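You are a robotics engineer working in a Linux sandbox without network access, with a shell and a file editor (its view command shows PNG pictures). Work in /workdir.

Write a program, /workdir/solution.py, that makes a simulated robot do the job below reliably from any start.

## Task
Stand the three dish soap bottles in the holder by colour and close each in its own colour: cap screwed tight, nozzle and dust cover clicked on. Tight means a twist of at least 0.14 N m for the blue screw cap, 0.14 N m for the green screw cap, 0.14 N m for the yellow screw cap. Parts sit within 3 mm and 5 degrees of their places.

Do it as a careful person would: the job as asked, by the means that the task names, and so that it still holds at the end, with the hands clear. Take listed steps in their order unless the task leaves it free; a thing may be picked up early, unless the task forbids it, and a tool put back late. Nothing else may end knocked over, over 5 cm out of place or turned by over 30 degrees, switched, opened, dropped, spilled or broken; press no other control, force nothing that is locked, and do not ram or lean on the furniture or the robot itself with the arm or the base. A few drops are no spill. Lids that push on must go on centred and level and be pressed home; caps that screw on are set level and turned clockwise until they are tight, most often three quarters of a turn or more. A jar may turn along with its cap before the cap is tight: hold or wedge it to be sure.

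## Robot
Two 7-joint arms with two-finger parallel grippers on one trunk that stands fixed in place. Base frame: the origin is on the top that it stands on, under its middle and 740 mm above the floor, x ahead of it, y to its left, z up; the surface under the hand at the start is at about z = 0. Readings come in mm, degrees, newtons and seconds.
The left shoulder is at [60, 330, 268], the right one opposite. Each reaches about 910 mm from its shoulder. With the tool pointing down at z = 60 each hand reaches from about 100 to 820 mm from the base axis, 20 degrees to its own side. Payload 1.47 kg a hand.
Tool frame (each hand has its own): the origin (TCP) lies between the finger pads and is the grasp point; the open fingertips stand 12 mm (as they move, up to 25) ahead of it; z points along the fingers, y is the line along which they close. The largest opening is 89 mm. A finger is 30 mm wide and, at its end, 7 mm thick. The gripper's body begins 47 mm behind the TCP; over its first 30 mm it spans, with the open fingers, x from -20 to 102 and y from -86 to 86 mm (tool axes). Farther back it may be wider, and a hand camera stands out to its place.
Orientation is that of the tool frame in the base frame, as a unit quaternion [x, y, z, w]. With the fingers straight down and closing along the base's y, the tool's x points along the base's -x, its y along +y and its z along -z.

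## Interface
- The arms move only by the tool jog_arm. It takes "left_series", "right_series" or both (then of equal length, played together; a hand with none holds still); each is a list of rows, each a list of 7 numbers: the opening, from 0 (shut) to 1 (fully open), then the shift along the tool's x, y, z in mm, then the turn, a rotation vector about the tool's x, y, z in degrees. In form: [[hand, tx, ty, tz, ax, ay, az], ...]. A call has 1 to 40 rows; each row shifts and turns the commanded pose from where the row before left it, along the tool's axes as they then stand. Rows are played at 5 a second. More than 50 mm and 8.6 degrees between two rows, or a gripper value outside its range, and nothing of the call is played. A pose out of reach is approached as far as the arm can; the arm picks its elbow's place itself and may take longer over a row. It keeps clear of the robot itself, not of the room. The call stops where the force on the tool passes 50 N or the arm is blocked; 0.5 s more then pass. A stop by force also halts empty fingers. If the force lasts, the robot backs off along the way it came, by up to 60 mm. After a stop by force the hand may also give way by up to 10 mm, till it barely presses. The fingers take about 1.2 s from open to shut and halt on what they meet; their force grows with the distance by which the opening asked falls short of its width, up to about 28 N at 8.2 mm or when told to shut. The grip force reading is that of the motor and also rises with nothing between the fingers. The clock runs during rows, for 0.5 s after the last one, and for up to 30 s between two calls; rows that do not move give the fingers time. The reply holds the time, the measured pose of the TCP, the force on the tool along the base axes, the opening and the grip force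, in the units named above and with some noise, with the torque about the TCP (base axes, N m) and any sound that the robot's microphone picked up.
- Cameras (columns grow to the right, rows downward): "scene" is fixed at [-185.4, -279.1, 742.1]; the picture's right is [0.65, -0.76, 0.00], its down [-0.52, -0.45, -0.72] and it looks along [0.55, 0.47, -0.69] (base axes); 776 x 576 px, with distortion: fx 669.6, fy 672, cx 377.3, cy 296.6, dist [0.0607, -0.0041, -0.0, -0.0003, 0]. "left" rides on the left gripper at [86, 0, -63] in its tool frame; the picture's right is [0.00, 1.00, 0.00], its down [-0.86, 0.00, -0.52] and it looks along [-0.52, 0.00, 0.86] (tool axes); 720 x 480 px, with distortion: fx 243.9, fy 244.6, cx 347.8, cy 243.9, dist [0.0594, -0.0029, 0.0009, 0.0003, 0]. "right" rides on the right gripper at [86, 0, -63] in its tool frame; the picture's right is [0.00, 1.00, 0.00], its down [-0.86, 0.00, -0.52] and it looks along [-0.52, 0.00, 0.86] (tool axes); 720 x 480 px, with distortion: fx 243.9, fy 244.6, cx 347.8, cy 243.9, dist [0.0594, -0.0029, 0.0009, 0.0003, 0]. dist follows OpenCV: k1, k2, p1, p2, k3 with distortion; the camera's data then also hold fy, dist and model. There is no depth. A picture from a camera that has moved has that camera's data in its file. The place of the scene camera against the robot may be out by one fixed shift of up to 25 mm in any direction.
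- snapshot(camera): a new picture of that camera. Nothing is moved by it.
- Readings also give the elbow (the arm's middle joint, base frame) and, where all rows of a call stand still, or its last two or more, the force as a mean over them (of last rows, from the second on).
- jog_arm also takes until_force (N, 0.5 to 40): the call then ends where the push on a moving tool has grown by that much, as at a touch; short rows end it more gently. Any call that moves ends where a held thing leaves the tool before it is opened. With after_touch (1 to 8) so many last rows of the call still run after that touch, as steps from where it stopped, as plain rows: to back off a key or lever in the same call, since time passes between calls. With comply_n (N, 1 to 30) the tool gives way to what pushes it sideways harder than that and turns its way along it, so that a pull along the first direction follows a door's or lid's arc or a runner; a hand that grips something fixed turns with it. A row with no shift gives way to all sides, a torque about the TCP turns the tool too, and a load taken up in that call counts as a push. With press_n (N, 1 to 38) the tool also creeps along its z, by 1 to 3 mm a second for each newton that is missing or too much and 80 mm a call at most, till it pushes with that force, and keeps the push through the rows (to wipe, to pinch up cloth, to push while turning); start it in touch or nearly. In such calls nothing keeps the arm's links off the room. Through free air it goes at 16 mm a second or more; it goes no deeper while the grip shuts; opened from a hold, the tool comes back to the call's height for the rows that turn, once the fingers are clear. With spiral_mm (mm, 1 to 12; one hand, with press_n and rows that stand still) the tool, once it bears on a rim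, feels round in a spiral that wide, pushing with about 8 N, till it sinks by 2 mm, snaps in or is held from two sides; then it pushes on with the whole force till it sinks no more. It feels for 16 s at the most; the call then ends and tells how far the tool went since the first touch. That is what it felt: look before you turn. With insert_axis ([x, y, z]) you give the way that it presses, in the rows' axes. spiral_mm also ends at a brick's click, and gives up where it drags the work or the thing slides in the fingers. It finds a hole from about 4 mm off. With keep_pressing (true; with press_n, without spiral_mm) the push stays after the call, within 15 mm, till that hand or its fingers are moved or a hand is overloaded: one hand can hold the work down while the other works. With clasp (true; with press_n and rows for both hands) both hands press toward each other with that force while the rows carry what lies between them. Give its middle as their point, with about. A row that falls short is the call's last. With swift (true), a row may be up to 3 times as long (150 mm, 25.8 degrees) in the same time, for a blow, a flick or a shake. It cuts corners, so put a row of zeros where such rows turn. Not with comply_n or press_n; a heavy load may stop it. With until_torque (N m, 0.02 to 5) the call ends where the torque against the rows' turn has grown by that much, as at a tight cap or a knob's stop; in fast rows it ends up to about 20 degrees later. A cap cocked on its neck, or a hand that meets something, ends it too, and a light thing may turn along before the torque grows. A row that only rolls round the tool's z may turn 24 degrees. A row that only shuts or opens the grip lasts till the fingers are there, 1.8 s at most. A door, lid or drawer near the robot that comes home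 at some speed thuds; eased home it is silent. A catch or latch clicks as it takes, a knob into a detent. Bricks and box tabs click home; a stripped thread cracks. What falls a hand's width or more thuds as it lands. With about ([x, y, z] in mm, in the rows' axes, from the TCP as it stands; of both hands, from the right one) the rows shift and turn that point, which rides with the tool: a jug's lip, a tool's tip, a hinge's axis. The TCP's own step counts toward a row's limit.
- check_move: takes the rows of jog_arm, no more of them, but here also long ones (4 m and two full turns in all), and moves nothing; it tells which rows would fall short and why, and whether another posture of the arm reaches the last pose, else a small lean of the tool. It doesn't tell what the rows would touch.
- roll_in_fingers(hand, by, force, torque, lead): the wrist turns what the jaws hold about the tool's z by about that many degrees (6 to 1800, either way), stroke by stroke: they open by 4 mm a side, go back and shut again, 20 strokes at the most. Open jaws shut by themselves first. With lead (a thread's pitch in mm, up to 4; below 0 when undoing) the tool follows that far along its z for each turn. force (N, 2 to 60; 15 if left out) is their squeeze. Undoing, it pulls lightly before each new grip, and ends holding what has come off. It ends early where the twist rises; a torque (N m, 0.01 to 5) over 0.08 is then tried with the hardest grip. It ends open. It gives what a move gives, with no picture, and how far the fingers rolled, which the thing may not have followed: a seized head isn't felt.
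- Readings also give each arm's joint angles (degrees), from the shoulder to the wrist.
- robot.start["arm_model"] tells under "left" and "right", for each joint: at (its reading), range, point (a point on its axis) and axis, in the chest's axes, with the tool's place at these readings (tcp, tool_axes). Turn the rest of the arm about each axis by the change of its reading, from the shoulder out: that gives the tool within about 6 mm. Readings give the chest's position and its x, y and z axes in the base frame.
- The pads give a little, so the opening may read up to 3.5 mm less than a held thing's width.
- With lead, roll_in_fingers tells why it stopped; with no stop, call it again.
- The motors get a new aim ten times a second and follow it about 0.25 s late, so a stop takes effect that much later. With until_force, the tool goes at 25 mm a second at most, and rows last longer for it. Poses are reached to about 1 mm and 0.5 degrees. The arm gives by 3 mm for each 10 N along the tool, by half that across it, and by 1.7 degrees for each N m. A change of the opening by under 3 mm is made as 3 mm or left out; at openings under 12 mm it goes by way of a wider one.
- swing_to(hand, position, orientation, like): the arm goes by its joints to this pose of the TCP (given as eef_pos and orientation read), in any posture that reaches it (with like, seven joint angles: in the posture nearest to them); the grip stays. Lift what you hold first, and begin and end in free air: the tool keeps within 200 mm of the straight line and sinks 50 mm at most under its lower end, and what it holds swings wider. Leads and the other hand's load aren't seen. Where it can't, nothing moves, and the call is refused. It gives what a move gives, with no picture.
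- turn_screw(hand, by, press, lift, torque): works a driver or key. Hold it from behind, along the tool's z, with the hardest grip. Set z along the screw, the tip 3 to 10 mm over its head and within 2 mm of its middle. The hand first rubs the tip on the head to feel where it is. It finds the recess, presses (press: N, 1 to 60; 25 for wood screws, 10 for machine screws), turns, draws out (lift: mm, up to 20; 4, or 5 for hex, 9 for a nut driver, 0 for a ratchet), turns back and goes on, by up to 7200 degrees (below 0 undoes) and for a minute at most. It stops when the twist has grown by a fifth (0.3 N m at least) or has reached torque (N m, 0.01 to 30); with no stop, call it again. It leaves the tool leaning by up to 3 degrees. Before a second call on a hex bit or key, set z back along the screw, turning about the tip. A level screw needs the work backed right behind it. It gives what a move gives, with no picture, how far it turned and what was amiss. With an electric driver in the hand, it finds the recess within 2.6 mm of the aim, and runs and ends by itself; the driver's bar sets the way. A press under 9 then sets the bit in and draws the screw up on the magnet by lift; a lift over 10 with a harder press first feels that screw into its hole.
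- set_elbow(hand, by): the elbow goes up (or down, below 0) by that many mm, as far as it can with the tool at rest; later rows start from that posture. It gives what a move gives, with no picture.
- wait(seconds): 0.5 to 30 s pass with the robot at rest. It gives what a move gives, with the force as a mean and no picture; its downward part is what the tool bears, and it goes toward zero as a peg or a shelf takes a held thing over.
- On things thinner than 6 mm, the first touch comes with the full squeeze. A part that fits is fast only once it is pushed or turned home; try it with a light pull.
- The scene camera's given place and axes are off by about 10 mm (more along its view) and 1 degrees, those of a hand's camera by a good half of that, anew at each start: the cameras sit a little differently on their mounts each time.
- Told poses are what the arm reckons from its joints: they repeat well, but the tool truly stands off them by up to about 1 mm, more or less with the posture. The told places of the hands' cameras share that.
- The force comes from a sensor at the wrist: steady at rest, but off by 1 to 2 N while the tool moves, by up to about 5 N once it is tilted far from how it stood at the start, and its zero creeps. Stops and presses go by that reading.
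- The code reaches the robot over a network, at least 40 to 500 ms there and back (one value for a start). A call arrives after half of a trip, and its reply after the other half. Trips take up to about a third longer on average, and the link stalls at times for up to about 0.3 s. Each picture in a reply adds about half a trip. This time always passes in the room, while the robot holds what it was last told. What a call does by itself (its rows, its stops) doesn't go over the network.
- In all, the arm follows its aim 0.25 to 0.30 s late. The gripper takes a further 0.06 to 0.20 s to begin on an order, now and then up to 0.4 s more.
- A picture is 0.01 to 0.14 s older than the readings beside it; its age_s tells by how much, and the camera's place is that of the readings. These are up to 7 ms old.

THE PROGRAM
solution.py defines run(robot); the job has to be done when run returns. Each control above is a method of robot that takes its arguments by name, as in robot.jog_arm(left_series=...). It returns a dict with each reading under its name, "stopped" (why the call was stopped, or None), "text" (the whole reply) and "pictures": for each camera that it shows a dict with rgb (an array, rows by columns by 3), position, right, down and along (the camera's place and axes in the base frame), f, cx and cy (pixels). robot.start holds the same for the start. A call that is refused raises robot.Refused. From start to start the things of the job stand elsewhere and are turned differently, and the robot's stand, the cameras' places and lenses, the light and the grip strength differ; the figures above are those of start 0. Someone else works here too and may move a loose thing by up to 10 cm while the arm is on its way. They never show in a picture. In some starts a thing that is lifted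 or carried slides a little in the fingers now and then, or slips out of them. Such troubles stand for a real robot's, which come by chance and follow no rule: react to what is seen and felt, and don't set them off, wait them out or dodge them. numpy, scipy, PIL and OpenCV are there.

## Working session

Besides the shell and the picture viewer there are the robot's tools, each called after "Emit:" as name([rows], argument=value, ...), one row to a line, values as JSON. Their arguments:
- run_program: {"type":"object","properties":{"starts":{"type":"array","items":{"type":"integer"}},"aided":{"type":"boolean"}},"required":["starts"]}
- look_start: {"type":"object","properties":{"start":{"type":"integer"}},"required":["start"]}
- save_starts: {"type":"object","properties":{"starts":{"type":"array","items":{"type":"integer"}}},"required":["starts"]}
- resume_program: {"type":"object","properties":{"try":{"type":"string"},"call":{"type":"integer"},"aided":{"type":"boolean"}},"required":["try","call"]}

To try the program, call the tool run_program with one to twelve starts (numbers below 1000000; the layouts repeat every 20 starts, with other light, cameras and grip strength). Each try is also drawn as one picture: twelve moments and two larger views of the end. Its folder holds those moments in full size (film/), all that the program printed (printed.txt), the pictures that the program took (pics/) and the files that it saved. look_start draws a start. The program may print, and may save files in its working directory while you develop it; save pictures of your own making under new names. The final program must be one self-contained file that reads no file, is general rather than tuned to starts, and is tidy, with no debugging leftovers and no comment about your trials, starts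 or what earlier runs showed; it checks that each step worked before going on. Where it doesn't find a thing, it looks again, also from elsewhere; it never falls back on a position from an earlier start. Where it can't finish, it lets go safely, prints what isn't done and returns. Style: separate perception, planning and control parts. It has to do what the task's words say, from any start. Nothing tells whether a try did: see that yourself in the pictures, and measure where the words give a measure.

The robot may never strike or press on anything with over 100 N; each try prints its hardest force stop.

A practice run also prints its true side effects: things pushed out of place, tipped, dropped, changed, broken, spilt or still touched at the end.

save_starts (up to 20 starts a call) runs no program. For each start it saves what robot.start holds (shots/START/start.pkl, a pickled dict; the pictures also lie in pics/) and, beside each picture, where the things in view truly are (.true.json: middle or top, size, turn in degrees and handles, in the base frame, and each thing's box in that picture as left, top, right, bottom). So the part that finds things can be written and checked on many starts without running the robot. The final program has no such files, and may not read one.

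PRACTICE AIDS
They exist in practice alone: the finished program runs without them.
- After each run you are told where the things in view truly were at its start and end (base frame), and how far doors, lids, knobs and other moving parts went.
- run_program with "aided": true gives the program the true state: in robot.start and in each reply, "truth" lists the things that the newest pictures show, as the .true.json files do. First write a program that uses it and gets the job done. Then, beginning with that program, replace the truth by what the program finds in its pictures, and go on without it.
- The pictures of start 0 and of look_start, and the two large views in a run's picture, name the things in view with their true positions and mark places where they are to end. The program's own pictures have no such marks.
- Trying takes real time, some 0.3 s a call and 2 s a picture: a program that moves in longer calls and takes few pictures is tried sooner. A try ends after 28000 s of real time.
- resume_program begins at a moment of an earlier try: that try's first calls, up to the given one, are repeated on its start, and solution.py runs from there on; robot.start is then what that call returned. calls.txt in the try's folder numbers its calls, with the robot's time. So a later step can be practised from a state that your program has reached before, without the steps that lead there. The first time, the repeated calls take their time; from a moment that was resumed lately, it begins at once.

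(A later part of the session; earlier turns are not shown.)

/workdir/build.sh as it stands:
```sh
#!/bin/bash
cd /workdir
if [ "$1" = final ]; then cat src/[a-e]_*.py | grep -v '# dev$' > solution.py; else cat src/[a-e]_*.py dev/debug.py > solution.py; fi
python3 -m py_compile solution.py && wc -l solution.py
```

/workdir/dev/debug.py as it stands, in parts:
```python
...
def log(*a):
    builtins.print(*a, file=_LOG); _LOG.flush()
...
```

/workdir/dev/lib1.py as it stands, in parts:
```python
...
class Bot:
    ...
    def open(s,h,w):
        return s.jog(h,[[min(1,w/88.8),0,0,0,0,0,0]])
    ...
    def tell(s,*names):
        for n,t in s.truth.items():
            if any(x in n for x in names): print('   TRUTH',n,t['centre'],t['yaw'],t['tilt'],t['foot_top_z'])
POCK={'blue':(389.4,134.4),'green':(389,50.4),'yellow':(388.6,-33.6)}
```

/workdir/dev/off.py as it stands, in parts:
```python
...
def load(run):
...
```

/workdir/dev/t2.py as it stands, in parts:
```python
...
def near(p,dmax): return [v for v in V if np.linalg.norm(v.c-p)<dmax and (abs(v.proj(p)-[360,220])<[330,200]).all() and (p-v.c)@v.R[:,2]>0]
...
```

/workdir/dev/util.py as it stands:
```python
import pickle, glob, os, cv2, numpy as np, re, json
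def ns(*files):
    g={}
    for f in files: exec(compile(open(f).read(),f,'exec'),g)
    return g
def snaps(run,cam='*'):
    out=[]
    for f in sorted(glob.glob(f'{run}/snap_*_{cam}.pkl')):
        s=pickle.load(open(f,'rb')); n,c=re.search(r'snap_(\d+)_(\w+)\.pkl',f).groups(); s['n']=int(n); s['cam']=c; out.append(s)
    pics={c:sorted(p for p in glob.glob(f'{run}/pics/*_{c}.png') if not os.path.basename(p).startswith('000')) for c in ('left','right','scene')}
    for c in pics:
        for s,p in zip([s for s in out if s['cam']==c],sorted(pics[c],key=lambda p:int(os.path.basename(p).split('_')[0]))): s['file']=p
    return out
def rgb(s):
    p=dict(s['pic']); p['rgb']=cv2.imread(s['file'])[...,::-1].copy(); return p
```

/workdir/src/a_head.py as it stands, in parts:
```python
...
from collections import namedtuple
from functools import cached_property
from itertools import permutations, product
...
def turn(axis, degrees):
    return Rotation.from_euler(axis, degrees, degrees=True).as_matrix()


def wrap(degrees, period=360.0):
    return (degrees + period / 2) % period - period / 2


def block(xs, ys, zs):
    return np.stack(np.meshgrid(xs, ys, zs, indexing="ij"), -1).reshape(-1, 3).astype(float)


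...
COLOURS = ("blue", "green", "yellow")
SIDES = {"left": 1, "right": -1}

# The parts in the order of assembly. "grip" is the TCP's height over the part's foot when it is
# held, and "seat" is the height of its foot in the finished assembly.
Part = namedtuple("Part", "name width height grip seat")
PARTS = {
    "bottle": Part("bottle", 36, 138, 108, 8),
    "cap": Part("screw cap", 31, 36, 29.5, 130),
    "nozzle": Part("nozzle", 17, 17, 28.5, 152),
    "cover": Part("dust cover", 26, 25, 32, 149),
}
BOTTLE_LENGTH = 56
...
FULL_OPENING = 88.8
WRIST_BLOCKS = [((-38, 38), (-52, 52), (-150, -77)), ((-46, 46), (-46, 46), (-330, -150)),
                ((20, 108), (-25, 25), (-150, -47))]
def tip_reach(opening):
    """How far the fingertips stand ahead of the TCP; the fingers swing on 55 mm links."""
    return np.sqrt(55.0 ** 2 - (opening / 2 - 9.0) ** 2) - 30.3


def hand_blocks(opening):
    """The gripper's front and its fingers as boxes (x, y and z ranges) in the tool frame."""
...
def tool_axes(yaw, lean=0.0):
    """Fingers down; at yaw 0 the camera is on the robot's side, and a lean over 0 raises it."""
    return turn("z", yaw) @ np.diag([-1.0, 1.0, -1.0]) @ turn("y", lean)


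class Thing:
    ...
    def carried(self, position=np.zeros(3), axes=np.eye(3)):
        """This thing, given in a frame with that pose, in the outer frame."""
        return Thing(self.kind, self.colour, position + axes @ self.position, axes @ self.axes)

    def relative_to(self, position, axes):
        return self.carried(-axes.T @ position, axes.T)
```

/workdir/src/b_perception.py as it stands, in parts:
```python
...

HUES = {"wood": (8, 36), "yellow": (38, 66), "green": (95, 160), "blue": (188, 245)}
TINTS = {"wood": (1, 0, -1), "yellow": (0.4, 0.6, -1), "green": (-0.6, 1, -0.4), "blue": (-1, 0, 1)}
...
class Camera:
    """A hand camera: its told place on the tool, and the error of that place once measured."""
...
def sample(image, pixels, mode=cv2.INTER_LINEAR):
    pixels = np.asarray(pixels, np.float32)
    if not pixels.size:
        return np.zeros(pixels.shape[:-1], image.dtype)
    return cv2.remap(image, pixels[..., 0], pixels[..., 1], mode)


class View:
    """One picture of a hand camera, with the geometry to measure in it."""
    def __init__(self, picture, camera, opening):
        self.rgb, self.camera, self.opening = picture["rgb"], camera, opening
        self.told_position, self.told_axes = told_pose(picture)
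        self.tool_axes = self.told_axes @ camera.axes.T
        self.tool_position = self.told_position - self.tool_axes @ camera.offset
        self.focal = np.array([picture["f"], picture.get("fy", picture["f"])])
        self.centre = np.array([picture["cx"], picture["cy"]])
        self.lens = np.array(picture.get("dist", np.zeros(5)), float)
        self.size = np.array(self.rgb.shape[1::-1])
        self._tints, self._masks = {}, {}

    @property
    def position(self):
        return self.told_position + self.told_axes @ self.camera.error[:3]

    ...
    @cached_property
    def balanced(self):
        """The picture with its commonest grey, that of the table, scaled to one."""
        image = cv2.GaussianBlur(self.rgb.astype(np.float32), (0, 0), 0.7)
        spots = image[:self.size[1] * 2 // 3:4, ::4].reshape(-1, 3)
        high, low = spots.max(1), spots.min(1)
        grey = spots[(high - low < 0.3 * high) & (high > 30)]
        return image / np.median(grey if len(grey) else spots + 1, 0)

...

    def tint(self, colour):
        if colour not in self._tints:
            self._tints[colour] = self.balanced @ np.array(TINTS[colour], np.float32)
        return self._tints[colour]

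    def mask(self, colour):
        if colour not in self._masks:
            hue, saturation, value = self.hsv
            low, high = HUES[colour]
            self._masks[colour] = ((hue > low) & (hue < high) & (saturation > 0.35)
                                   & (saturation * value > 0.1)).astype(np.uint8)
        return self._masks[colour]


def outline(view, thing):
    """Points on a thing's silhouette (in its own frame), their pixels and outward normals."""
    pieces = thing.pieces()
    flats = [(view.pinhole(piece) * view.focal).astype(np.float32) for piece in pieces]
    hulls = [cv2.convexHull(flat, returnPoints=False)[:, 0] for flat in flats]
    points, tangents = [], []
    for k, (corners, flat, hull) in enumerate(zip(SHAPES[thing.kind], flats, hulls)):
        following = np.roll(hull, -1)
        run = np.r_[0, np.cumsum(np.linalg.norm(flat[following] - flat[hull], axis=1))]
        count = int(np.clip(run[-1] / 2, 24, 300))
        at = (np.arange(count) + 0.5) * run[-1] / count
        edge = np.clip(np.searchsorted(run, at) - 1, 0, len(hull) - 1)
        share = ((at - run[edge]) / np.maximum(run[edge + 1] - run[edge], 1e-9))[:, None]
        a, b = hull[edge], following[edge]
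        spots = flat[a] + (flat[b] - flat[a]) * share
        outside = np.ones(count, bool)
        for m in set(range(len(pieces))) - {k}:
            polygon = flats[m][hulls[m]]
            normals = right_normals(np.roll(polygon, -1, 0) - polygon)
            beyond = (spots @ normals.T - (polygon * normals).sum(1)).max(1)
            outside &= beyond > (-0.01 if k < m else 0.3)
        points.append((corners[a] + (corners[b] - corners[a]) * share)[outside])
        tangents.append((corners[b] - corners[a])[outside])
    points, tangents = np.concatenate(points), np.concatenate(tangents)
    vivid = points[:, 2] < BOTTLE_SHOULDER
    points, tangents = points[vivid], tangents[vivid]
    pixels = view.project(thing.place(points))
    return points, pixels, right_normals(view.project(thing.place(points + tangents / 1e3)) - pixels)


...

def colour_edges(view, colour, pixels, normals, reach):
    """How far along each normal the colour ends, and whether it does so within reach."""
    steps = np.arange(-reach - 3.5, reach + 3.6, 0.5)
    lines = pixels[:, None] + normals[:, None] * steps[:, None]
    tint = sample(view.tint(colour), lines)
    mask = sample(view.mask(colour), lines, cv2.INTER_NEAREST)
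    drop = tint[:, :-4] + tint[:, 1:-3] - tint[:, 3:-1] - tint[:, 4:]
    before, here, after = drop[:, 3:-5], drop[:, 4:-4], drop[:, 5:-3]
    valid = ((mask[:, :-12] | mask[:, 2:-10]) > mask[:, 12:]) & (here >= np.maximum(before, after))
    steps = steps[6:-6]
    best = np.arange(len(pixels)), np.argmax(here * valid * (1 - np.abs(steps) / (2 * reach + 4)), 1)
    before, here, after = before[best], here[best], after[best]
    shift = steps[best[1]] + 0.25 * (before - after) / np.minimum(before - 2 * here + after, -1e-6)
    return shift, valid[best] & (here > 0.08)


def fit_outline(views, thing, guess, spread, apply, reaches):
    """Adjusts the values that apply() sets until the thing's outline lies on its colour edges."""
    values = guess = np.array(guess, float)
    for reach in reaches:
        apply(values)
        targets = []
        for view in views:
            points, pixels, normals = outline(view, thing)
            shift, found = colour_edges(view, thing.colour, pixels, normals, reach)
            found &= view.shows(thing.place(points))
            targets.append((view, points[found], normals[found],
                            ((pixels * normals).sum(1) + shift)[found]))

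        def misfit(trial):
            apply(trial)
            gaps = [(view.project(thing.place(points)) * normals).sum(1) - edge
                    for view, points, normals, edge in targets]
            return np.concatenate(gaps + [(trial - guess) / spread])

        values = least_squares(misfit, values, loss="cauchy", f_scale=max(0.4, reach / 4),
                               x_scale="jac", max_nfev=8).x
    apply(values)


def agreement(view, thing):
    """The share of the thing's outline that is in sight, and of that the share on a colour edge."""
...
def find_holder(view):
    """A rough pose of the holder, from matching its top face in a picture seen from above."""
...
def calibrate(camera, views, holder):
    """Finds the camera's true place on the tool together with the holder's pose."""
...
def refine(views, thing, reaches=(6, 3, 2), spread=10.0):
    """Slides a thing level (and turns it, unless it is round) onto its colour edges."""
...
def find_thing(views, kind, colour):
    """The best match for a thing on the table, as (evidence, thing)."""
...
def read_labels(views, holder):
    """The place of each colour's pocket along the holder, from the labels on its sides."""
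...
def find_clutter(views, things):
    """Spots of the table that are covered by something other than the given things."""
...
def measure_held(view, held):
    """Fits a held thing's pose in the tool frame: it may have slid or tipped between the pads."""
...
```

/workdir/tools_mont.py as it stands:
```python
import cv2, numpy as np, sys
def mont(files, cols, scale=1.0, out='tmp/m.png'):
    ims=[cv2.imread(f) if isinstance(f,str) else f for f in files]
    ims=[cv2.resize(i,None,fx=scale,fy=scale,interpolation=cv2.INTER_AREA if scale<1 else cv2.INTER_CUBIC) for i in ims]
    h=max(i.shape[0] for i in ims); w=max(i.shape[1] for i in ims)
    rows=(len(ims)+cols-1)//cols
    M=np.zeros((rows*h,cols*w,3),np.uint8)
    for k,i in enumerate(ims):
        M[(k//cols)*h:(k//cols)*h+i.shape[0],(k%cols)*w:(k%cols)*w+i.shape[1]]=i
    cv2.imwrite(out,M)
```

```bash
cd /workdir && python3 - <<'EOF'
s=open('/workdir/src/b_perception.py').read()
a=s.index('def colour_edges'); b=s.index('def fit_outline')
s=s[:a]+'''def colour_edges(view, colour, pixels, normals, reach):
    """How far along each normal the colour ends, and whether it does so within reach."""
    steps = np.arange(-reach - 3.5, reach + 3.6, 0.5)
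    lines = pixels[:, None] + normals[:, None] * steps[:, None]
    tint, purity = sample(view.tint(colour), lines), sample(view.purity(colour), lines)
    drop = tint[:, :-4] + tint[:, 1:-3] - tint[:, 3:-1] - tint[:, 4:]
    before, here, after = drop[:, 3:-5], drop[:, 4:-4], drop[:, 5:-3]
    inner, outer = np.maximum(purity[:, :-12], purity[:, 2:-10]), purity[:, 12:]
    valid = (inner > 0.17) & (outer < 0.62 * inner) & (here >= np.maximum(before, after))
    steps = steps[6:-6]
    best = np.arange(len(pixels)), np.argmax(here * valid * (1 - np.abs(steps) / (2 * reach + 4)), 1)
    before, here, after = before[best], here[best], after[best]
    shift = steps[best[1]] + 0.25 * (before - after) / np.minimum(before - 2 * here + after, -1e-6)
    return shift, valid[best] & (here > 0.05)


'''+s[b:]
a=s.index('    def tint(self, colour)'); b=s.index('def outline')
s=s[:a]+'''    def tint(self, colour):
        return self.balanced @ np.array(TINTS[colour], np.float32)

    def purity(self, colour):
        """The saturation where the hue is about that colour's, and zero elsewhere."""
        hue, saturation, value = self.hsv
        low, high = HUES[colour]
        return saturation * value / (value + 0.1) * ((hue > low) & (hue < high))

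    def mask(self, colour):
        return (self.purity(colour) > 0.27).astype(np.uint8)


'''+s[b:]
s=s.replace("        self._tints, self._masks = {}, {}\n","        self.tint, self.purity, self.mask = map(cache, (self.tint, self.purity, self.mask))\n")
s=s.replace('HUES = {"wood": (8, 36), "yellow": (38, 66), "green": (95, 160), "blue": (188, 245)}','HUES = {"wood": (8, 35), "yellow": (33, 70), "green": (90, 165), "blue": (185, 250)}')
open('/workdir/src/b_perception.py','w').write(s)
s=open('/workdir/src/a_head.py').read()
s=s.replace("import cached_property","import cache, cached_property")
open('/workdir/src/a_head.py','w').write(s)
EOF
cat > tmp/t.py <<'EOF'
exec(open('dev/off.py').read())
for run in ['runs/014_start0','runs/014_start5']:
    st,cams,V,T=load(run)
    for s in V:
        h=find_holder(V[s][2]); q=calibrate(cams[s],V[s][:8],h); print(s,q,h.position,h.yaw,cams[s].error)
    A=V['left'][:8]+V['right'][:8]
    print(' '.join('%s%s %.1f d%.1f|'%(k[:2],c[0],e,np.linalg.norm(th.position[:2]-T[k,c]['centre'][:2])) for k in PARTS for c in COLOURS for e,th in [find_thing(A,k,c)]))
    o=[]
    for v in sorted(V['left'][8:]+V['right'][8:],key=lambda v:v.n):
        if v.tool_position[2]>190: continue
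        for (k,c),t in v.truth.items():
            if np.linalg.norm(np.subtract(t['centre'][:2],v.tool_position[:2]))<8 and t['foot_top_z'][0]<2:
                th=Thing(k,c,(*t['centre'][:2],0),turn('z',t['yaw'])); refine([v],th,(12,6,3,2),4); o.append('%s%s z%d w%d %.2f'%(k[:2],c[0],v.tool_position[2],v.opening,agreement(v,th)[1]))
        v.__dict__.pop('balanced',0); v.__dict__.pop('hsv',0); v.tint.cache_clear(); v.purity.cache_clear()
    print(' | '.join(dict.fromkeys(o)))
EOF
python3 tmp/t.py; grep -A22 "===== cap blue" runs/014_start5/log.txt | cut -c1-200 | tail -17
```

```text
left 0.9720201238390093 [389.29  49.74   0.  ] -0.034672655199482295 [ 1.44  2.93  4.79 -0.17  0.02  0.44]
right 0.9729689687234977 [389.39  50.97   0.  ] 0.012040918522271267 [ 6.69 -0.57 -0.88 -0.66  0.39 -0.33]
bob 9.1 d0.8| bog 6.4 d1.1| boy 4.7 d1.3| cab 10.3 d1.3| cag 9.9 d0.2| cay 13.5 d1.2| nob 3.5 d1.3| nog 5.2 d1.9| noy 9.5 d1.4| cob 11.6 d0.9| cog 13.3 d1.5| coy 7.9 d0.6|
bob z182 w62 1.00 | bob z107 w62 1.00 | bob z108 w36 1.00 | bog z182 w62 1.00 | bog z107 w62 1.00 | bog z107 w36 1.00 | boy z184 w61 1.00 | boy z109 w61 1.00 | boy z109 w36 1.00 | cab z82 w49 1.00 | cab z31 w49 0.94 | cab z31 w30 0.75 | cag z81 w48 0.99 | cag z30 w48 0.97 | cag z30 w30 0.79 | cay z81 w49 1.00 | cay z30 w49 0.85 | cay z30 w30 0.74 | nob z62 w34 1.00 | nob z28 w34 0.79 | nob z28 w16 0.66 | nog z63 w34 0.93 | nog z29 w34 0.71 | nog z63 w34 1.00 | nog z30 w34 0.79 | nog z64 w34 1.00 | nog z31 w34 0.72 | nog z65 w34 0.98 | nog z32 w34 0.80 | nog z66 w34 0.96 | nog z32 w34 0.79 | noy z65 w34 0.98 | noy z31 w34 0.72 | noy z66 w34 0.96 | noy z32 w34 0.83 | noy z62 w34 0.91 | noy z28 w34 0.79 | noy z63 w34 0.89 | noy z29 w34 0.79 | cob z71 w44 0.96 | cob z33 w44 0.97 | cob z33 w24 1.00 | cog z70 w44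 0.96 | cog z70 w44 0.95 | cog z71 w44 0.99 | coy z72 w44 0.94 | coy z35 w44 0.98 | coy z35 w24 0.93
left 0.9728028345909958 [340.07  -0.5    0.  ] 0.04520289321316428 [ 4.19  0.13 -0.36 -0.1   0.06 -0.31]
right 0.9729105181177242 [338.65   0.49   0.  ] -0.00463432461524736 [-0.35  9.94 -0.49  0.04  0.22 -0.34]
bob 2.3 d2.0| bog 9.3 d1.1| boy 12.4 d1.8| cab 9.2 d0.7| cag 10.7 d0.8| cay 9.2 d1.0| nob 8.4 d0.9| nog 9.1 d1.0| noy 9.9 d0.7| cob 11.2 d1.1| cog 8.6 d1.2| coy 5.0 d0.5|
bob z182 w61 1.00 | bob z108 w61 1.00 | bob z108 w35 1.00 | bog z184 w61 1.00 | bog z110 w61 1.00 | bog z110 w35 0.92 | boy z181 w62 1.00 | boy z106 w62 1.00 | boy z106 w35 1.00 | cab z77 w49 1.00 | cab z26 w49 0.93 | cab z26 w30 0.72 | cag z80 w49 1.00 | cag z29 w49 0.90 | cag z29 w30 0.54 | cay z80 w49 0.99 | cay z29 w49 0.93 | cay z29 w30 0.58 | nob z61 w34 1.00 | nob z27 w34 0.79 | nob z27 w17 0.84 | nog z62 w34 1.00 | nog z28 w34 0.83 | nog z63 w34 0.98 | nog z29 w34 0.80 | nog z30 w34 0.76 | nog z64 w34 0.98 | nog z65 w34 0.96 | nog z31 w34 0.87 | noy z60 w34 0.93 | noy z27 w34 0.89 | noy z27 w16 0.71 | cob z72 w44 0.97 | cob z34 w44 0.99 | cob z34 w25 0.97 | cog z68 w43 0.98 | cog z31 w43 0.98 | cog z31 w25 0.91
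confirm cap blue sight 1.00 share 1.00 [187.4 242.2   0. ] [186.8 243.2   0. ] yaw -0.0 -0.0
121 jog_ r 242.1  [185.6, 242.3, 65.9] yaw160.3 F [-0.1, -0.1, 0.2] Tz 0.0 w 49.1 0.0 q [51, 38, 31, 98, -24, 51, 113] 
122 jog_ r 244.9 {'until_force': 5} [185.3, 242.0, 26.2] yaw160.3 F [0.0, 0.0, 0.1] Tz 0.01 w 49.1 0.0 q [53, 42, 29, 98, -26, 47, 114] 
123 snap right 
confirm cap blue sight 1.00 share 0.93 [186.8 243.2   0. ] [186.5 243.1   0. ] yaw -0.0 -0.0
124 jog_ r 246.9  [185.4, 242.0, 26.4] yaw160.3 F [-0.1, 0.0, 0.2] Tz 0.0 w 30.4 27.6 q [53, 42, 29, 98, -26, 47, 114] 
held [ 0.6  0.  26.4] 30.992198778447225 30.4
125 snap right 
in hand (array([ 3.5, -1.2, -0.2,  0.5]), (np.float64(0.8613138686131386), np.float64(0.7288135593220338)))
126 jog_ r 252.3  [337.5, 84.2, 190.4] yaw-89.8 F [-0.1, 0.0, 0.1] Tz 0.0 w 30.4 28.3 q [9, 12, 51, 114, -11, 59, -26] 
127 snap right [('blue screw cap', [338.0, 87.0, 185.0], 0)]
in hand (array([ 3.2, -4.2, -0.2,  0.3]), (np.float64(0.8652482269503546), np.float64(0.48360655737704916)))
128 jog_ r 253.8  [337.4, 84.7, 166.0] yaw-89.8 F [0.3, -0.4, 0.1] Tz 0.0 w 30.4 27.9 q [10, 14, 50, 116, -13, 56, -24] 
129 jog_ r 255.7 {'until_force': 3} [338.8, 83.6, 158.4] yaw-90.0 F [0.7, -0.1, 0.5] Tz 0.0 w 30.4 28.1 q [10, 15, 49, 116, -14, 55, -24] ['stopped in row 6 (right hand): the force on the tool changed
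tap cap [0. 0.] foot 132.0 off [ 0.1 -0.8]
130 roll r 296.6 {'by': 720, 'force': 25, 'torque': 0.2, 'lead': 3} [339.3, 85.1, 153.5] yaw148.0 F [0.0, -0.2, -0.1] Tz 0.0 w 45.6 0.1 q [32, 12, 25, 117, -5, 53, 92] ['fingers rolled: 489.0', 'strok
131 jog_ r 298.1  [339.3, 84.7, 204.2] yaw148.0 F [-0.1, -0.1, -0.4] Tz 0.0 w 45.6 0.1 q [32, 8, 25, 112, -3, 61, 90] 
```

```bash
cd /workdir && cat > src/c_planning.py <<'EOF'


# ---------------------------------------------------------------------------------------------
# Planning
# ---------------------------------------------------------------------------------------------

Pose = namedtuple("Pose", "position yaw lean")
Grasp = namedtuple("Grasp", "side pose opening clearance cost")
CLUTTER_HEIGHTS = np.arange(10, 270, 25)
CLEAR_HEIGHT = 340


def hand_gaps(points, pose, opening):
    """How far each point is from the hand; below zero inside it."""
    local = ((points - pose.position) @ tool_axes(pose.yaw, pose.lean))[:, None]
    boxes = np.sort(np.array(hand_blocks(opening) + WRIST_BLOCKS, float), axis=2)
    outside = np.maximum(boxes[..., 0] - local, local - boxes[..., 1])
    return (np.linalg.norm(np.maximum(outside, 0), axis=2) + np.minimum(outside.max(2), 0)).min(1)


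def nearby(points, position, radius):
    return points[np.linalg.norm(points[:, :2] - position[:2], axis=1) < radius]


def bearing(shoulder, position):
    dx, dy = np.asarray(position[:2]) - shoulder
    return np.degrees(np.arctan2(dy, dx))


def wrist(pose):
    return pose.position - 250 * tool_axes(pose.yaw, pose.lean)[:, 2]


def at_height(pose, height):
    return pose._replace(position=np.r_[pose.position[:2], height])


def pinching(point, yaw, lean, width):
    """The pose that brings the pads to a point, raised if the fingertips would meet the table."""
    axes = tool_axes(yaw, lean)
    position = point - (tip_reach(width) - 12) * axes[:, 2]
    lowest = position[2] + tip_reach(width) * axes[2, 2] - 15 * abs(axes[2, 0])
    return Pose(position + [0, 0, max(0, 4 - lowest)], yaw, lean)


def ways_to_take(thing):
    """Ways to take a standing thing, as (pose, opening, cost)."""
    part = PARTS[thing.kind]
    point = thing.position + [0, 0, part.grip]
    if thing.kind == "bottle":
        sides = [(thing.yaw + yaw, BOTTLE_LENGTH if yaw % 180 else part.width, 26, yaw % 180 / 4)
                 for yaw in range(0, 360, 90)]
    else:
        sides = [(yaw, part.width, 18, 0) for yaw in range(0, 360, 10)]
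    return [(pinching(point, yaw, lean, width), min(width + play, 80), cost + 0.8 * abs(lean))
            for yaw, width, play, cost in sides for lean in (0, 20, -20, 35)]


def arm_strain(side, pose, shoulders):
    """A cost for poses near the limits of an arm or close to the other one."""
    distances = {name: np.linalg.norm(wrist(pose)[:2] - at) for name, at in shoulders.items()}
    own = distances.pop(side)
    roll = abs(wrap(pose.yaw - bearing(shoulders[side], wrist(pose)) - 180))
    return (((own - 380) / 100) ** 2 + max(0, 215 - own) + max(0, own - 660)
            + 2 * max(0, 185 - min(distances.values())) + (roll / 110) ** 2 + 10 * max(0, roll - 155))


def rank_grasps(ways, others, clutter, shoulders):
    """The grasps of both hands, with those first that leave most room and suit the arm."""
    centre = ways[0][0].position
    solid = nearby(np.concatenate([other.body() for other in others]), centre, 220)
    unknown = np.array([(x, y, z) for x, y in nearby(clutter, centre, 150) for z in CLUTTER_HEIGHTS])
    unknown = unknown.reshape(-1, 3)
    grasps = []
    for pose, opening, cost in ways:
        clearance = hand_gaps(solid, pose, opening).min(initial=100)
        overlap = np.clip(12 - hand_gaps(unknown, pose, opening), 0, 15) @ np.exp(-unknown[:, 2] / 150)
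        cost += max(0, 18 - clearance) ** 2 / 8 + 300 * (clearance < 2) + 1.5 * np.sqrt(overlap)
        grasps += [Grasp(side, pose, opening, clearance, cost + arm_strain(side, pose, shoulders))
                   for side in SIDES]
    return sorted(grasps, key=lambda grasp: grasp.cost)


def staging(pose, shoulders):
    """The pose high over this one, drawn away from the robot's shoulders and mast."""
    position = np.r_[pose.position[:2], CLEAR_HEIGHT]
    for obstacle, room in [(at, 235) for at in shoulders.values()] + [(np.zeros(2), 170)]:
        across = position[1] - obstacle[1]
        if abs(across) < room:
            position[0] = max(position[0], obstacle[0] + np.sqrt(room ** 2 - across ** 2))
    return pose._replace(position=position)


def free_spot(near, others, clutter, shoulders, side):
    """A place within easy reach, close to the given one, with room all round for the hand."""
    spots = block(np.arange(160, 460, 10), np.arange(-300, 301, 10), [0])
    room = cKDTree(clutter).query(spots[:, :2])[0] - 30
    for other in others:
        body = other.body()
        gaps = cKDTree(body[:, :2]).query(spots[:, :2])[0]
        room = np.minimum(room, gaps - 45 * (body[:, 2].max() > 60))
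    reach = {name: np.linalg.norm(spots[:, :2] - at, axis=1) for name, at in shoulders.items()}
    cost = (np.linalg.norm(spots[:, :2] - near[:2], axis=1) + 20 * np.maximum(0, 50 - room)
            + 10 * np.maximum(0, reach[side] - 560) + 10 * np.maximum(0, 240 - np.minimum(*reach.values())))
    return spots[np.argmin(cost)]


def search_pattern(spacing, layers):
    """Offsets on a triangular grid, from the middle outwards."""
    steps = range(-layers, layers + 1)
    grid = spacing * np.array([(i + j / 2, j * np.sqrt(0.75)) for i in steps for j in steps])
    distances = np.linalg.norm(grid, axis=1).round(3)
    order = np.lexsort((np.arctan2(grid[:, 1], grid[:, 0]), distances))
    return grid[order][distances[order] <= spacing * layers + 0.01]
EOF
cat > src/d_arm.py <<'EOF'


# ---------------------------------------------------------------------------------------------
# Control
# ---------------------------------------------------------------------------------------------

class Setback(Exception):
    """A step didn't work."""


class Arm:
    """One arm. Rows are steps from the commanded pose, so that pose (the aim) is tracked here."""

    def __init__(self, robot, side):
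        self.robot, self.side, self.sign = robot, side, SIDES[side]
        self.readings = robot.start
        self.shoulder = np.array(robot.start["arm_model"][side]["point"][0][:2])
        self.camera = Camera(robot.start["pictures"][side], self.position, self.axes)
        self.held = None
        self.adopt_readings()

    def reading(self, name):
        return self.readings[f"{self.side}_{name}"]

    @property
    def position(self):
        return np.array(self.reading("eef_pos"), float)

    @property
    def axes(self):
        return Rotation.from_quat(self.reading("orientation")).as_matrix()

    @property
    def opening(self):
        return self.reading("gripper_width")

    def adopt_readings(self):
        """Takes the measured pose for the aim, where the robot itself has changed the aim."""
        axes = self.axes
        self.aim = Pose(self.position, np.degrees(np.arctan2(-axes[0, 1], axes[1, 1])),
                        np.degrees(np.arctan2(axes[2, 0], -axes[2, 2])))
        self.grip = min(1.0, self.opening / FULL_OPENING) if not self.held else 0.0

    def roll_at(self, pose):
        """The angle of the last joint at that pose."""
        return wrap(self.sign * (pose.yaw - bearing(self.shoulder, wrist(pose))) - 180)

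    def rows_along(self, poses, step):
        """Rows along straight lines, turning the way that keeps the last joint in its range."""
        rows, start = [], self.aim
        axes = tool_axes(start.yaw, start.lean)
        for goal in poses:
            shift, angle = goal.position - start.position, wrap(goal.yaw - start.yaw)
            if abs(angle) > 5:
                angle += 360 * round((self.sign * (self.roll_at(goal) - self.roll_at(start)) - angle
                                      + bearing(self.shoulder, wrist(goal))
                                      - bearing(self.shoulder, wrist(start))) / 360)
            tilt = goal.lean - start.lean
            count = int(max(np.linalg.norm(shift) / step, np.hypot(angle, tilt) / 8.3)) + 1
            for share in np.arange(1, count + 1) / count:
                following = tool_axes(start.yaw + share * angle, start.lean + share * tilt)
                twist = Rotation.from_matrix(axes.T @ following).as_rotvec(degrees=True)
                rows.append([self.grip, *(axes.T @ shift / count), *twist])
                axes = following
            start = goal
        return np.array(rows).tolist()

    def rest_rows(self, count):
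        return [[self.grip, 0, 0, 0, 0, 0, 0]] * count

    def jog(self, rows, **options):
        """Plays the rows and tells whether they were stopped."""
        for first in range(0, len(rows), 40):
            self.readings = self.robot.jog_arm(**{f"{self.side}_series": rows[first:first + 40]},
                                               **options)
            if self.readings["stopped"]:
                return True
        return False

    def can_reach(self, poses):
        reply = self.robot.check_move(**{f"{self.side}_series": self.rows_along(poses, 150)[:40]})
        return "every row is in reach" in reply["text"]

    def follow(self, *poses):
        """Goes through poses in free air."""
        self.arrive(poses[-1], self.jog(self.rows_along(poses, 45) + self.rest_rows(1)))

    def arrive(self, pose, stopped):
        self.aim = pose
        if stopped or np.linalg.norm(self.position - pose.position) > 6:
            self.adopt_readings()
            self.check_hold()
            raise Setback(f"the {self.side} arm didn't get through")
        self.check_hold()

    def move(self, position):
        self.follow(self.aim._replace(position=np.array(position, float)))

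    def rise(self, height):
        if height > self.aim.position[2]:
            self.follow(at_height(self.aim, height))

    def swing(self, pose):
        """Goes by the joints to a pose in the clear, with the elbow up; this also renews the aim."""
        posture = [-self.sign * bearing(self.shoulder, wrist(pose)), -15, 0, 115, 0, 80,
                   self.roll_at(pose)]
        orientation = Rotation.from_matrix(tool_axes(pose.yaw, pose.lean)).as_quat()
        try:
            self.readings = self.robot.swing_to(hand=self.side, position=pose.position.tolist(),
                                                orientation=orientation.tolist(),
                                                like=np.array(posture).tolist())
        except self.robot.Refused as refusal:
            raise Setback(f"the {self.side} arm can't swing there") from refusal
        self.arrive(pose, self.readings["stopped"])

    def lower(self, height, force, step=5.0):
        """Goes straight down to a height, or until it bears on something, and tells if it does."""
        goal = at_height(self.aim, height)
        touched = self.jog(self.rows_along([goal], step) + self.rest_rows(1), until_force=force)
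        self.aim = at_height(goal, self.position[2]) if touched else goal
        self.check_hold()
        return touched

    def set_opening(self, opening):
        self.grip = float(np.clip(opening / FULL_OPENING, 0, 1))
        self.jog(self.rest_rows(2))

    def release(self, opening):
        self.held = None
        self.set_opening(opening)

    def check_hold(self):
        if self.held and self.opening < 8:
            self.held = None
            raise Setback("it slipped out of the fingers")

    def look(self):
        picture = self.robot.snapshot(camera=self.side)["pictures"][self.side]
        return View(picture, self.camera, self.opening)
EOF
cat > src/e_job.py <<'EOF'


ATTEMPTS = 6

# Where the hands look from, as x, y towards the hand's own side, and yaw.
LOOKOUTS = [(380, 230, 180), (230, 110, 180), (300, 90, 0)]
MORE_LOOKOUTS = [(420, 60, 180), (330, 330, 270), (400, 330, 90), (260, 0, 90)]
# Where they look at the holder from, as the offset from its middle and yaw.
HOLDER_LOOKOUTS = [((-90, 0, 190), 0), ((0, -60, 165), 90), ((0, 0, 115), 90), ((0, 0, 165), 180),
                   ((0, 60, 165), 270)]

# Heights of a part's foot: where it bears on the rim of its place, and below which it has found
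# the way in. Then the force to feel with, and the spacing of the spots that are tried.
Entry = namedtuple("Entry", "rim inside force spacing")
ENTRIES = {
    "bottle": Entry(40, 25, 7, 3.0),
    "cap": Entry(138, 136.6, 3, 2.0),
    "nozzle": Entry(166, 163.8, 3, 1.8),
    "cover": Entry(169, 150.8, 3, 1.8),
}


class Job:
    def __init__(self, robot):
        self.robot = robot
        self.arms = {side: Arm(robot, side) for side in SIDES}
        self.shoulders = {side: arm.shoulder for side, arm in self.arms.items()}
        self.holders, self.pockets = {}, {}
        self.loose, self.fitted = {}, {}
        self.clutter = np.zeros((0, 2))
        self.parked = set()

    def others(self, thing=None):
        known = [*self.holders.values()][:1] + [*self.loose.values(), *self.fitted.values()]
        return [other for other in known if other is not thing]

    # ----- Getting about -----

    def way_up(self, arm, height):
        """Poses that lead from the table up to a height, clear of the robot's own body."""
        poses = [at_height(arm.aim, max(arm.aim.position[2], 90))]
        return poses + [at_height(staging(arm.aim, self.shoulders), max(height, poses[0].position[2]))]

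    def travel(self, arm, pose):
        """Takes an empty hand over everything to a pose in the clear."""
        if arm.aim.position[2] < CLEAR_HEIGHT - 5:
            arm.follow(*self.way_up(arm, CLEAR_HEIGHT))
        arm.swing(pose)

    def park(self, arm):
        if arm.side not in self.parked:
            self.travel(arm, Pose(np.array([340.0, 600 * arm.sign, 380]), 180, 0))
            self.parked.add(arm.side)

    def use(self, side):
        """Gives that arm the table to itself."""
        for other in self.arms.values():
            if other.side != side:
                self.park(other)
        self.parked.discard(side)
        return self.arms[side]

    def look_out(self, side, lookout):
        x, y, yaw = lookout
        arm = self.use(side)
        self.travel(arm, Pose(np.array([x, y * arm.sign, CLEAR_HEIGHT], float), yaw * arm.sign, 0))
        return arm.look()

    # ----- Getting to know the table -----

    def survey(self):
        views = [view for side in SIDES for view in self.measure_holder(side)]
        self.pockets = read_labels(views, self.holders["left"])
        self.recognise(views, product(PARTS, COLOURS))
        self.clutter = find_clutter(views, self.others())

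    def measure_holder(self, side):
        """Finds the holder with one hand and calibrates that hand's camera on it."""
        arm = self.arms[side]
        views = [self.look_out(side, lookout) for lookout in LOOKOUTS[:-1]]
        for lookout in LOOKOUTS[-1:] + MORE_LOOKOUTS:
            views.append(self.look_out(side, lookout))
            holder = find_holder(views[-1])
            if holder is None:
                continue
            for (x, y, z), yaw in HOLDER_LOOKOUTS:
                pose = Pose(holder.place((x, y * arm.sign, z)), holder.yaw + yaw * arm.sign, 0)
                arm.follow(at_height(arm.aim, max(arm.aim.position[2], 165)),
                           at_height(pose, max(z, 165)), pose)
                views.append(arm.look())
            quality = calibrate(arm.camera, views, holder)
            log("calib", side, quality, holder.position, holder.yaw, arm.camera.error.round(2).tolist())  # dev
            if quality > 0.7:
                self.holders[side] = holder
                return views
        raise Setback("the holder wasn't found")

    def recognise(self, views, wanted):
        """Enters the wanted things where the views show them, the clearest first."""
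        matches = sorted((find_thing(views, *name) for name in wanted), key=lambda match: -match[0])
        for weight, thing in matches:
            log("recognise", round(weight, 1), thing and (thing.kind, thing.colour, thing.position, round(thing.yaw)))  # dev
            if weight > 1.1 and all(np.linalg.norm(thing.position - other.position) > 12
                                    for other in self.loose.values()):
                self.loose[thing.kind, thing.colour] = thing

    def locate(self, name):
        """The loose thing's place; if that isn't known, both hands look for it."""
        views = []
        sides = sorted(SIDES, key=lambda side: side in self.parked)
        for lookouts, side in product((LOOKOUTS, MORE_LOOKOUTS), sides):
            if name not in self.loose:
                views += [self.look_out(side, lookout) for lookout in lookouts]
                self.recognise(views, [name])
        if name not in self.loose:
            raise Setback("it is nowhere in sight")
        return self.loose[name]

    def confirm(self, view, thing):
        """Corrects the thing's place by a close view, and tells how far that moved it."""
        seen = refine([view], thing.carried(), (12, 6, 3, 2), 4.0)
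        in_sight, share = agreement(view, seen)
        shift = np.linalg.norm(seen.position - thing.position)
        log("confirm", thing.kind, thing.colour, "sight %.2f share %.2f" % (in_sight, share), thing.position, seen.position, "yaw %.1f %.1f" % (thing.yaw, seen.yaw))  # dev
        if share < 0.55 or shift > 7:
            del self.loose[thing.kind, thing.colour]
            raise Setback("it isn't where it was")
        if thing.kind != "bottle" or shift > 3:
            thing.position, thing.axes = seen.position, seen.axes
        return shift

    # ----- Picking up and putting down -----

    def approach(self, thing):
        """Brings the hand that can best take the thing over it."""
        grasps = rank_grasps(ways_to_take(thing), self.others(thing), self.clutter, self.shoulders)
        over = thing.body()[:, 2].max() + 50
        for grasp in [grasp for grasp in grasps if grasp.clearance > 0][:12]:
            log("grasp", grasp)  # dev
            arm = self.use(grasp.side)
            try:
                self.travel(arm, staging(grasp.pose, self.shoulders))
            except Setback:
                continue
            if arm.can_reach([at_height(grasp.pose, over), grasp.pose]):
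                arm.grip = grasp.opening / FULL_OPENING
                arm.follow(at_height(grasp.pose, over))
                return arm, grasp
        raise Setback("no hand can get at it")

    def pick(self, thing):
        arm, grasp = self.approach(thing)
        offset = grasp.pose.position - thing.position
        self.confirm(arm.look(), thing)
        arm.move(np.r_[(thing.position + offset)[:2], arm.aim.position[2] - 12])
        if arm.lower(grasp.pose.position[2], 5):
            del self.loose[thing.kind, thing.colour]
            raise Setback("the fingers met something")
        if self.confirm(arm.look(), thing) > 3:
            raise Setback("it has shifted")
        arm.set_opening(0)
        del self.loose[thing.kind, thing.colour]
        held = thing.relative_to(arm.position, arm.axes)
        held.position[1] = 0
        width = np.ptp(held.body()[:, 1])
        log("held", held.position, width, arm.opening)  # dev
        if not -5 < arm.opening - width < 3:
            arm.release(grasp.opening)
            raise Setback("the grip missed it")
        arm.held = held
        log("in hand", measure_held(arm.look(), held))  # dev
        return arm

    def carry(self, arm, goal):
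        """Takes the held thing over everything on the table to a pose."""
        below = -arm.held.carried(axes=tool_axes(0, arm.aim.lean)).body()[:, 2].min()
        height = below + max([other.body()[:, 2].max() for other in self.others()]) + 25
        height = max(height, goal.position[2])
        poses = self.way_up(arm, height)
        if poses[-1].position[0] > goal.position[0]:
            poses.append(poses[-1]._replace(position=np.r_[goal.position[0], poses[-1].position[1:]]))
        arm.follow(*poses, at_height(goal, height), goal)

    def put_down(self, arm):
        """Stands the held thing on a free spot."""
        held, lean = arm.held, arm.aim.lean
        spot = free_spot(arm.aim.position, self.others(), self.clutter, self.shoulders, arm.side)
        ways = [(Pose(spot - tool_axes(yaw, lean) @ held.position, yaw, lean), arm.opening + 18,
                 abs(wrap(yaw - arm.aim.yaw)) / 30) for yaw in range(0, 360, 15)]
        grasps = rank_grasps(ways, self.others(), self.clutter, self.shoulders)
        pose = next(grasp.pose for grasp in grasps if grasp.side == arm.side)
        self.carry(arm, at_height(pose, pose.position[2] + 20))
        arm.lower(pose.position[2] - 5, 4, 3)
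        thing = held.carried(arm.position, arm.axes)
        arm.release(arm.opening + 18)
        self.loose[held.kind, held.colour] = Thing(held.kind, held.colour,
                                                   np.r_[thing.position[:2], 0], turn("z", thing.yaw))

    def clear_the_way(self):
        """Moves small parts that would be hard to get at once the bottles stand in the holder."""
        bottles = [self.place_of("left", kind, colour) for kind in PARTS for colour in COLOURS]
        for thing in [thing for thing in self.loose.values() if thing.kind != "bottle"]:
            costs = [rank_grasps(ways_to_take(thing), [self.holders["left"]] + extra, self.clutter,
                                 self.shoulders)[0].cost for extra in ([], bottles)]
            log("way", thing.kind, thing.colour, np.array(costs))  # dev
            if costs[1] > costs[0] + 25:
                arm = self.pick(thing)
                self.fitted = dict(enumerate(bottles))
                self.put_down(arm)
                self.fitted = {}

    # ----- Assembling -----

    def place_of(self, side, kind, colour):
        holder = self.holders[side]
        return Thing(kind, colour, holder.place((0, self.pockets[colour], PARTS[kind].seat)),
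                     turn("z", holder.yaw + 90))

    def over_place(self, arm, place, height):
        """The pose that holds the part with its foot at that height over its place."""
        yaw = self.holders[arm.side].yaw + 90 * arm.sign
        if place.kind == "bottle" and abs(arm.held.axes[0, 0]) < 0.7:
            yaw += 90 * arm.sign
        return Pose(np.r_[place.position[:2], height] - tool_axes(yaw) @ arm.held.position, yaw, 0)

    def feel_in(self, arm, place):
        """Taps round the place with the held part until the part finds its way in."""
        entry, foot = ENTRIES[place.kind], arm.held.position[2]
        start = self.over_place(arm, place, entry.rim + 5).position
        for offset in search_pattern(entry.spacing, 2):
            arm.move(start + np.r_[offset, 0])
            arm.lower(foot + place.position[2] - 4, entry.force, 4 if place.kind == "bottle" else 2)
            log("tap", place.kind, offset, "foot %.1f" % (arm.position[2] - foot), "off", (arm.position - start)[:2])  # dev
            if arm.position[2] - foot < entry.inside:
                return
            arm.rise(start[2])
        raise Setback("it didn't find its way in")

    def screw_on(self, arm):
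        arm.held = None
        for _ in range(4):
            arm.readings = self.robot.roll_in_fingers(hand=arm.side, by=720, force=25, torque=0.2,
                                                      lead=3)
            arm.adopt_readings()
            if "twist at the wrist rose" in arm.readings["text"]:
                return
        raise Setback("it doesn't get tight")

    def press_top(self, arm, place, force):
        """Presses on the part with the shut fingertips and tells how far it stands too high."""
        top = place.position[2] + PARTS[place.kind].height + tip_reach(0)
        arm.rise(top + 14)
        arm.set_opening(0)
        arm.move(np.r_[place.position[:2], top + 6])
        arm.lower(top - 14, force, 1.5)
        excess = arm.position[2] - top
        log("top", place.kind, place.colour, "%.1f" % excess)  # dev
        return excess

    def install(self, kind, colour):
        arm = self.pick(self.locate((kind, colour)))
        if abs(arm.aim.lean) > 2:
            self.put_down(arm)
            arm = self.pick(self.locate((kind, colour)))
        place = self.place_of(arm.side, kind, colour)
        self.carry(arm, self.over_place(arm, place, ENTRIES[kind].rim + 28))
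        view = arm.look()
        log("in hand", measure_held(view, arm.held))  # dev
        if kind in ("nozzle", "cover"):
            cap = refine([view], self.place_of(arm.side, "cap", colour), (8, 4, 2, 2), 3.0)
            log("cap at", (cap.position - place.position)[:2], agreement(view, cap))  # dev
            place.position[:2] = cap.position[:2]
        self.feel_in(arm, place)
        if kind == "cap":
            self.screw_on(arm)
        else:
            if kind != "bottle":
                arm.lower(arm.held.position[2] + place.position[2] - 10, 14, 1.5)
                log("pushed %.1f" % (arm.position[2] - arm.held.position[2]))  # dev
            arm.release(arm.opening + 16)
        if abs(self.press_top(arm, place, 6 if kind in ("bottle", "cap") else 24)) > 2:
            raise Setback("it doesn't sit right")
        self.fitted[kind, colour] = place

    def recover(self):
        for arm in self.arms.values():
            if arm.held:
                self.put_down(arm)

    def work(self):
        self.survey()
        self.clear_the_way()
        for kind, colour in product(PARTS, COLOURS):
            for _ in range(ATTEMPTS):
                try:
                    self.recover()
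                    log("=====", kind, colour)  # dev
                    self.install(kind, colour)
                    break
                except Setback as setback:
                    print(f"{colour} {PARTS[kind].name}: {setback}")
                    log("SETBACK", kind, colour, setback)  # dev
                    if "slipped" in str(setback) or "sit right" in str(setback) or _ > 1:  # dev
                        self.look_out(min(SIDES, key=lambda s: s in self.parked), LOOKOUTS[1]); return  # dev
        for arm in self.arms.values():
            self.park(arm)


def run(robot):
    Job(robot).work()
EOF
python3 - <<'EOF'
s=open('/workdir/src/a_head.py').read()
s=s.replace('''"grip" is the TCP's height over the part's foot when it is
# held, and "seat"''','''"grip" is the height over its foot at which the pads hold a
# part, and "seat"''')
s=s.replace('36, 138, 108, 8','36, 138, 96, 8').replace('31, 36, 29.5, 130','31, 36, 17, 130').replace('17, 17, 28.5, 152','17, 17, 16, 152').replace('26, 25, 32, 149','26, 25, 19.5, 149')
open('/workdir/src/a_head.py','w').write(s)
EOF
cat > tmp/t.py <<'EOF'
exec(open('dev/off.py').read())
SH={'left':np.array([60.,330]),'right':np.array([60.,-330])}
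for run in sorted(glob.glob('runs/01[23]_start*'))[int(sys.argv[1])::2]:
    st,cams,V,T=load(run); o=[]
    for s in V:
        h=find_holder(V[s][2]); calibrate(cams[s],V[s],h)
    A=V['left']+V['right']
    TH={(k,c):Thing(k,c,(*T[k,c]['centre'][:2],0),turn('z',T[k,c]['yaw']*(k=='bottle'))) for k in PARTS for c in COLOURS}
    C=find_clutter(A,[h,*TH.values()]); fit=[]; t0=time.time()
    for (k,c),th in list(TH.items()):
        del TH[k,c]
        g=rank_grasps(ways_to_take(th),[h,*TH.values(),*fit],C,SH)[0]
        if g.cost>6: o.append('%s%s(%d,%d) %s y%d l%d o%d cl%.0f c%.0f'%(k[:2],c[0],*th.position[:2],g.side[0],g.pose.yaw,g.pose.lean,g.opening,g.clearance,g.cost))
        fit.append(Thing(k,c,h.place((0,{'blue':84.5,'green':0,'yellow':-84.5}[c],PARTS[k].seat)),turn('z',90)))
    print(run[9:],'%.0fs'%(time.time()-t0),' | '.join(o),flush=True)
EOF
python3 tmp/t.py 0 > tmp/o0 & python3 tmp/t.py 1 > tmp/o1; wait; cat tmp/o0 tmp/o1; ./build.sh
```

```text
start0 4s boy(382,373) l y137 l0 o62 cl65 c26
start12 5s bog(419,147) l y-64 l0 o62 cl14 c21 | boy(486,306) l y76 l0 o62 cl100 c13 | cab(281,330) l y80 l-20 o49 cl23 c19
start17 6s bob(404,-245) r y160 l0 o62 cl95 c13 | boy(389,262) l y174 l20 o62 cl69 c36 | cab(332,325) l y50 l-20 o49 cl49 c21 | cag(292,-276) r y270 l-20 o49 cl16 c18 | cog(409,-72) r y180 l0 o44 cl13 c81 | coy(189,209) r y260 l20 o44 cl80 c17
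start2 6s bob(349,-120) r y299 l0 o62 cl66 c11 | bog(344,210) l y135 l20 o62 cl18 c32 | cab(190,354) l y180 l-20 o49 cl94 c19 | cay(184,201) r y260 l0 o49 cl32 c15 | noy(163,30) r y320 l0 o35 cl17 c6 | cog(121,49) r y220 l-20 o44 cl18 c17 | coy(34,180) r y320 l20 o44 cl100 c17
start5 5s bob(467,-231) r y-8 l-20 o62 cl99 c27 | bog(368,208) l y-82 l0 o62 cl24 c18 | cab(188,242) r y260 l20 o49 cl55 c17 | cag(279,-268) r y270 l-20 o49 cl21 c18 | coy(72,203) r y130 l-20 o44 cl100 c18
start1 5s boy(417,341) l y-161 l0 o62 cl100 c36 | cab(207,314) l y130 l-20 o49 cl17 c19 | cag(400,-181) r y350 l0 o49 cl23 c9 | nog(126,31) r y190 l-20 o35 cl32 c16
start14 5s bog(386,187) l y107 l0 o62 cl37 c9 | cab(220,284) l y170 l-20 o49 cl30 c18 | nog(79,32) r y210 l-20 o35 cl37 c35
start19 6s bob(503,-157) r y69 l-20 o62 cl100 c22 | boy(359,316) l y97 l0 o80 cl68 c30 | cab(264,312) l y110 l0 o49 cl40 c14 | coy(169,301) r y170 l-20 o44 cl100 c26
start3 5s bob(391,-188) l y40 l0 o62 cl54 c6 | bog(429,157) l y281 l0 o62 cl17 c35 | boy(389,251) r y350 l0 o62 cl61 c17 | nob(235,-265) r y250 l-20 o35 cl23 c18
start9 5s bob(395,-202) r y-133 l0 o62 cl68 c17 | bog(440,266) r y358 l-20 o62 cl21 c31 | cab(170,293) r y140 l-20 o49 cl32 c26
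1115 solution.py
```

```bash
cd /workdir && sed -i 's/cost + 0.8 \* abs(lean))/cost + 1.5 * abs(lean))/' src/c_planning.py && ./build.sh
```

```text
1115 solution.py
```

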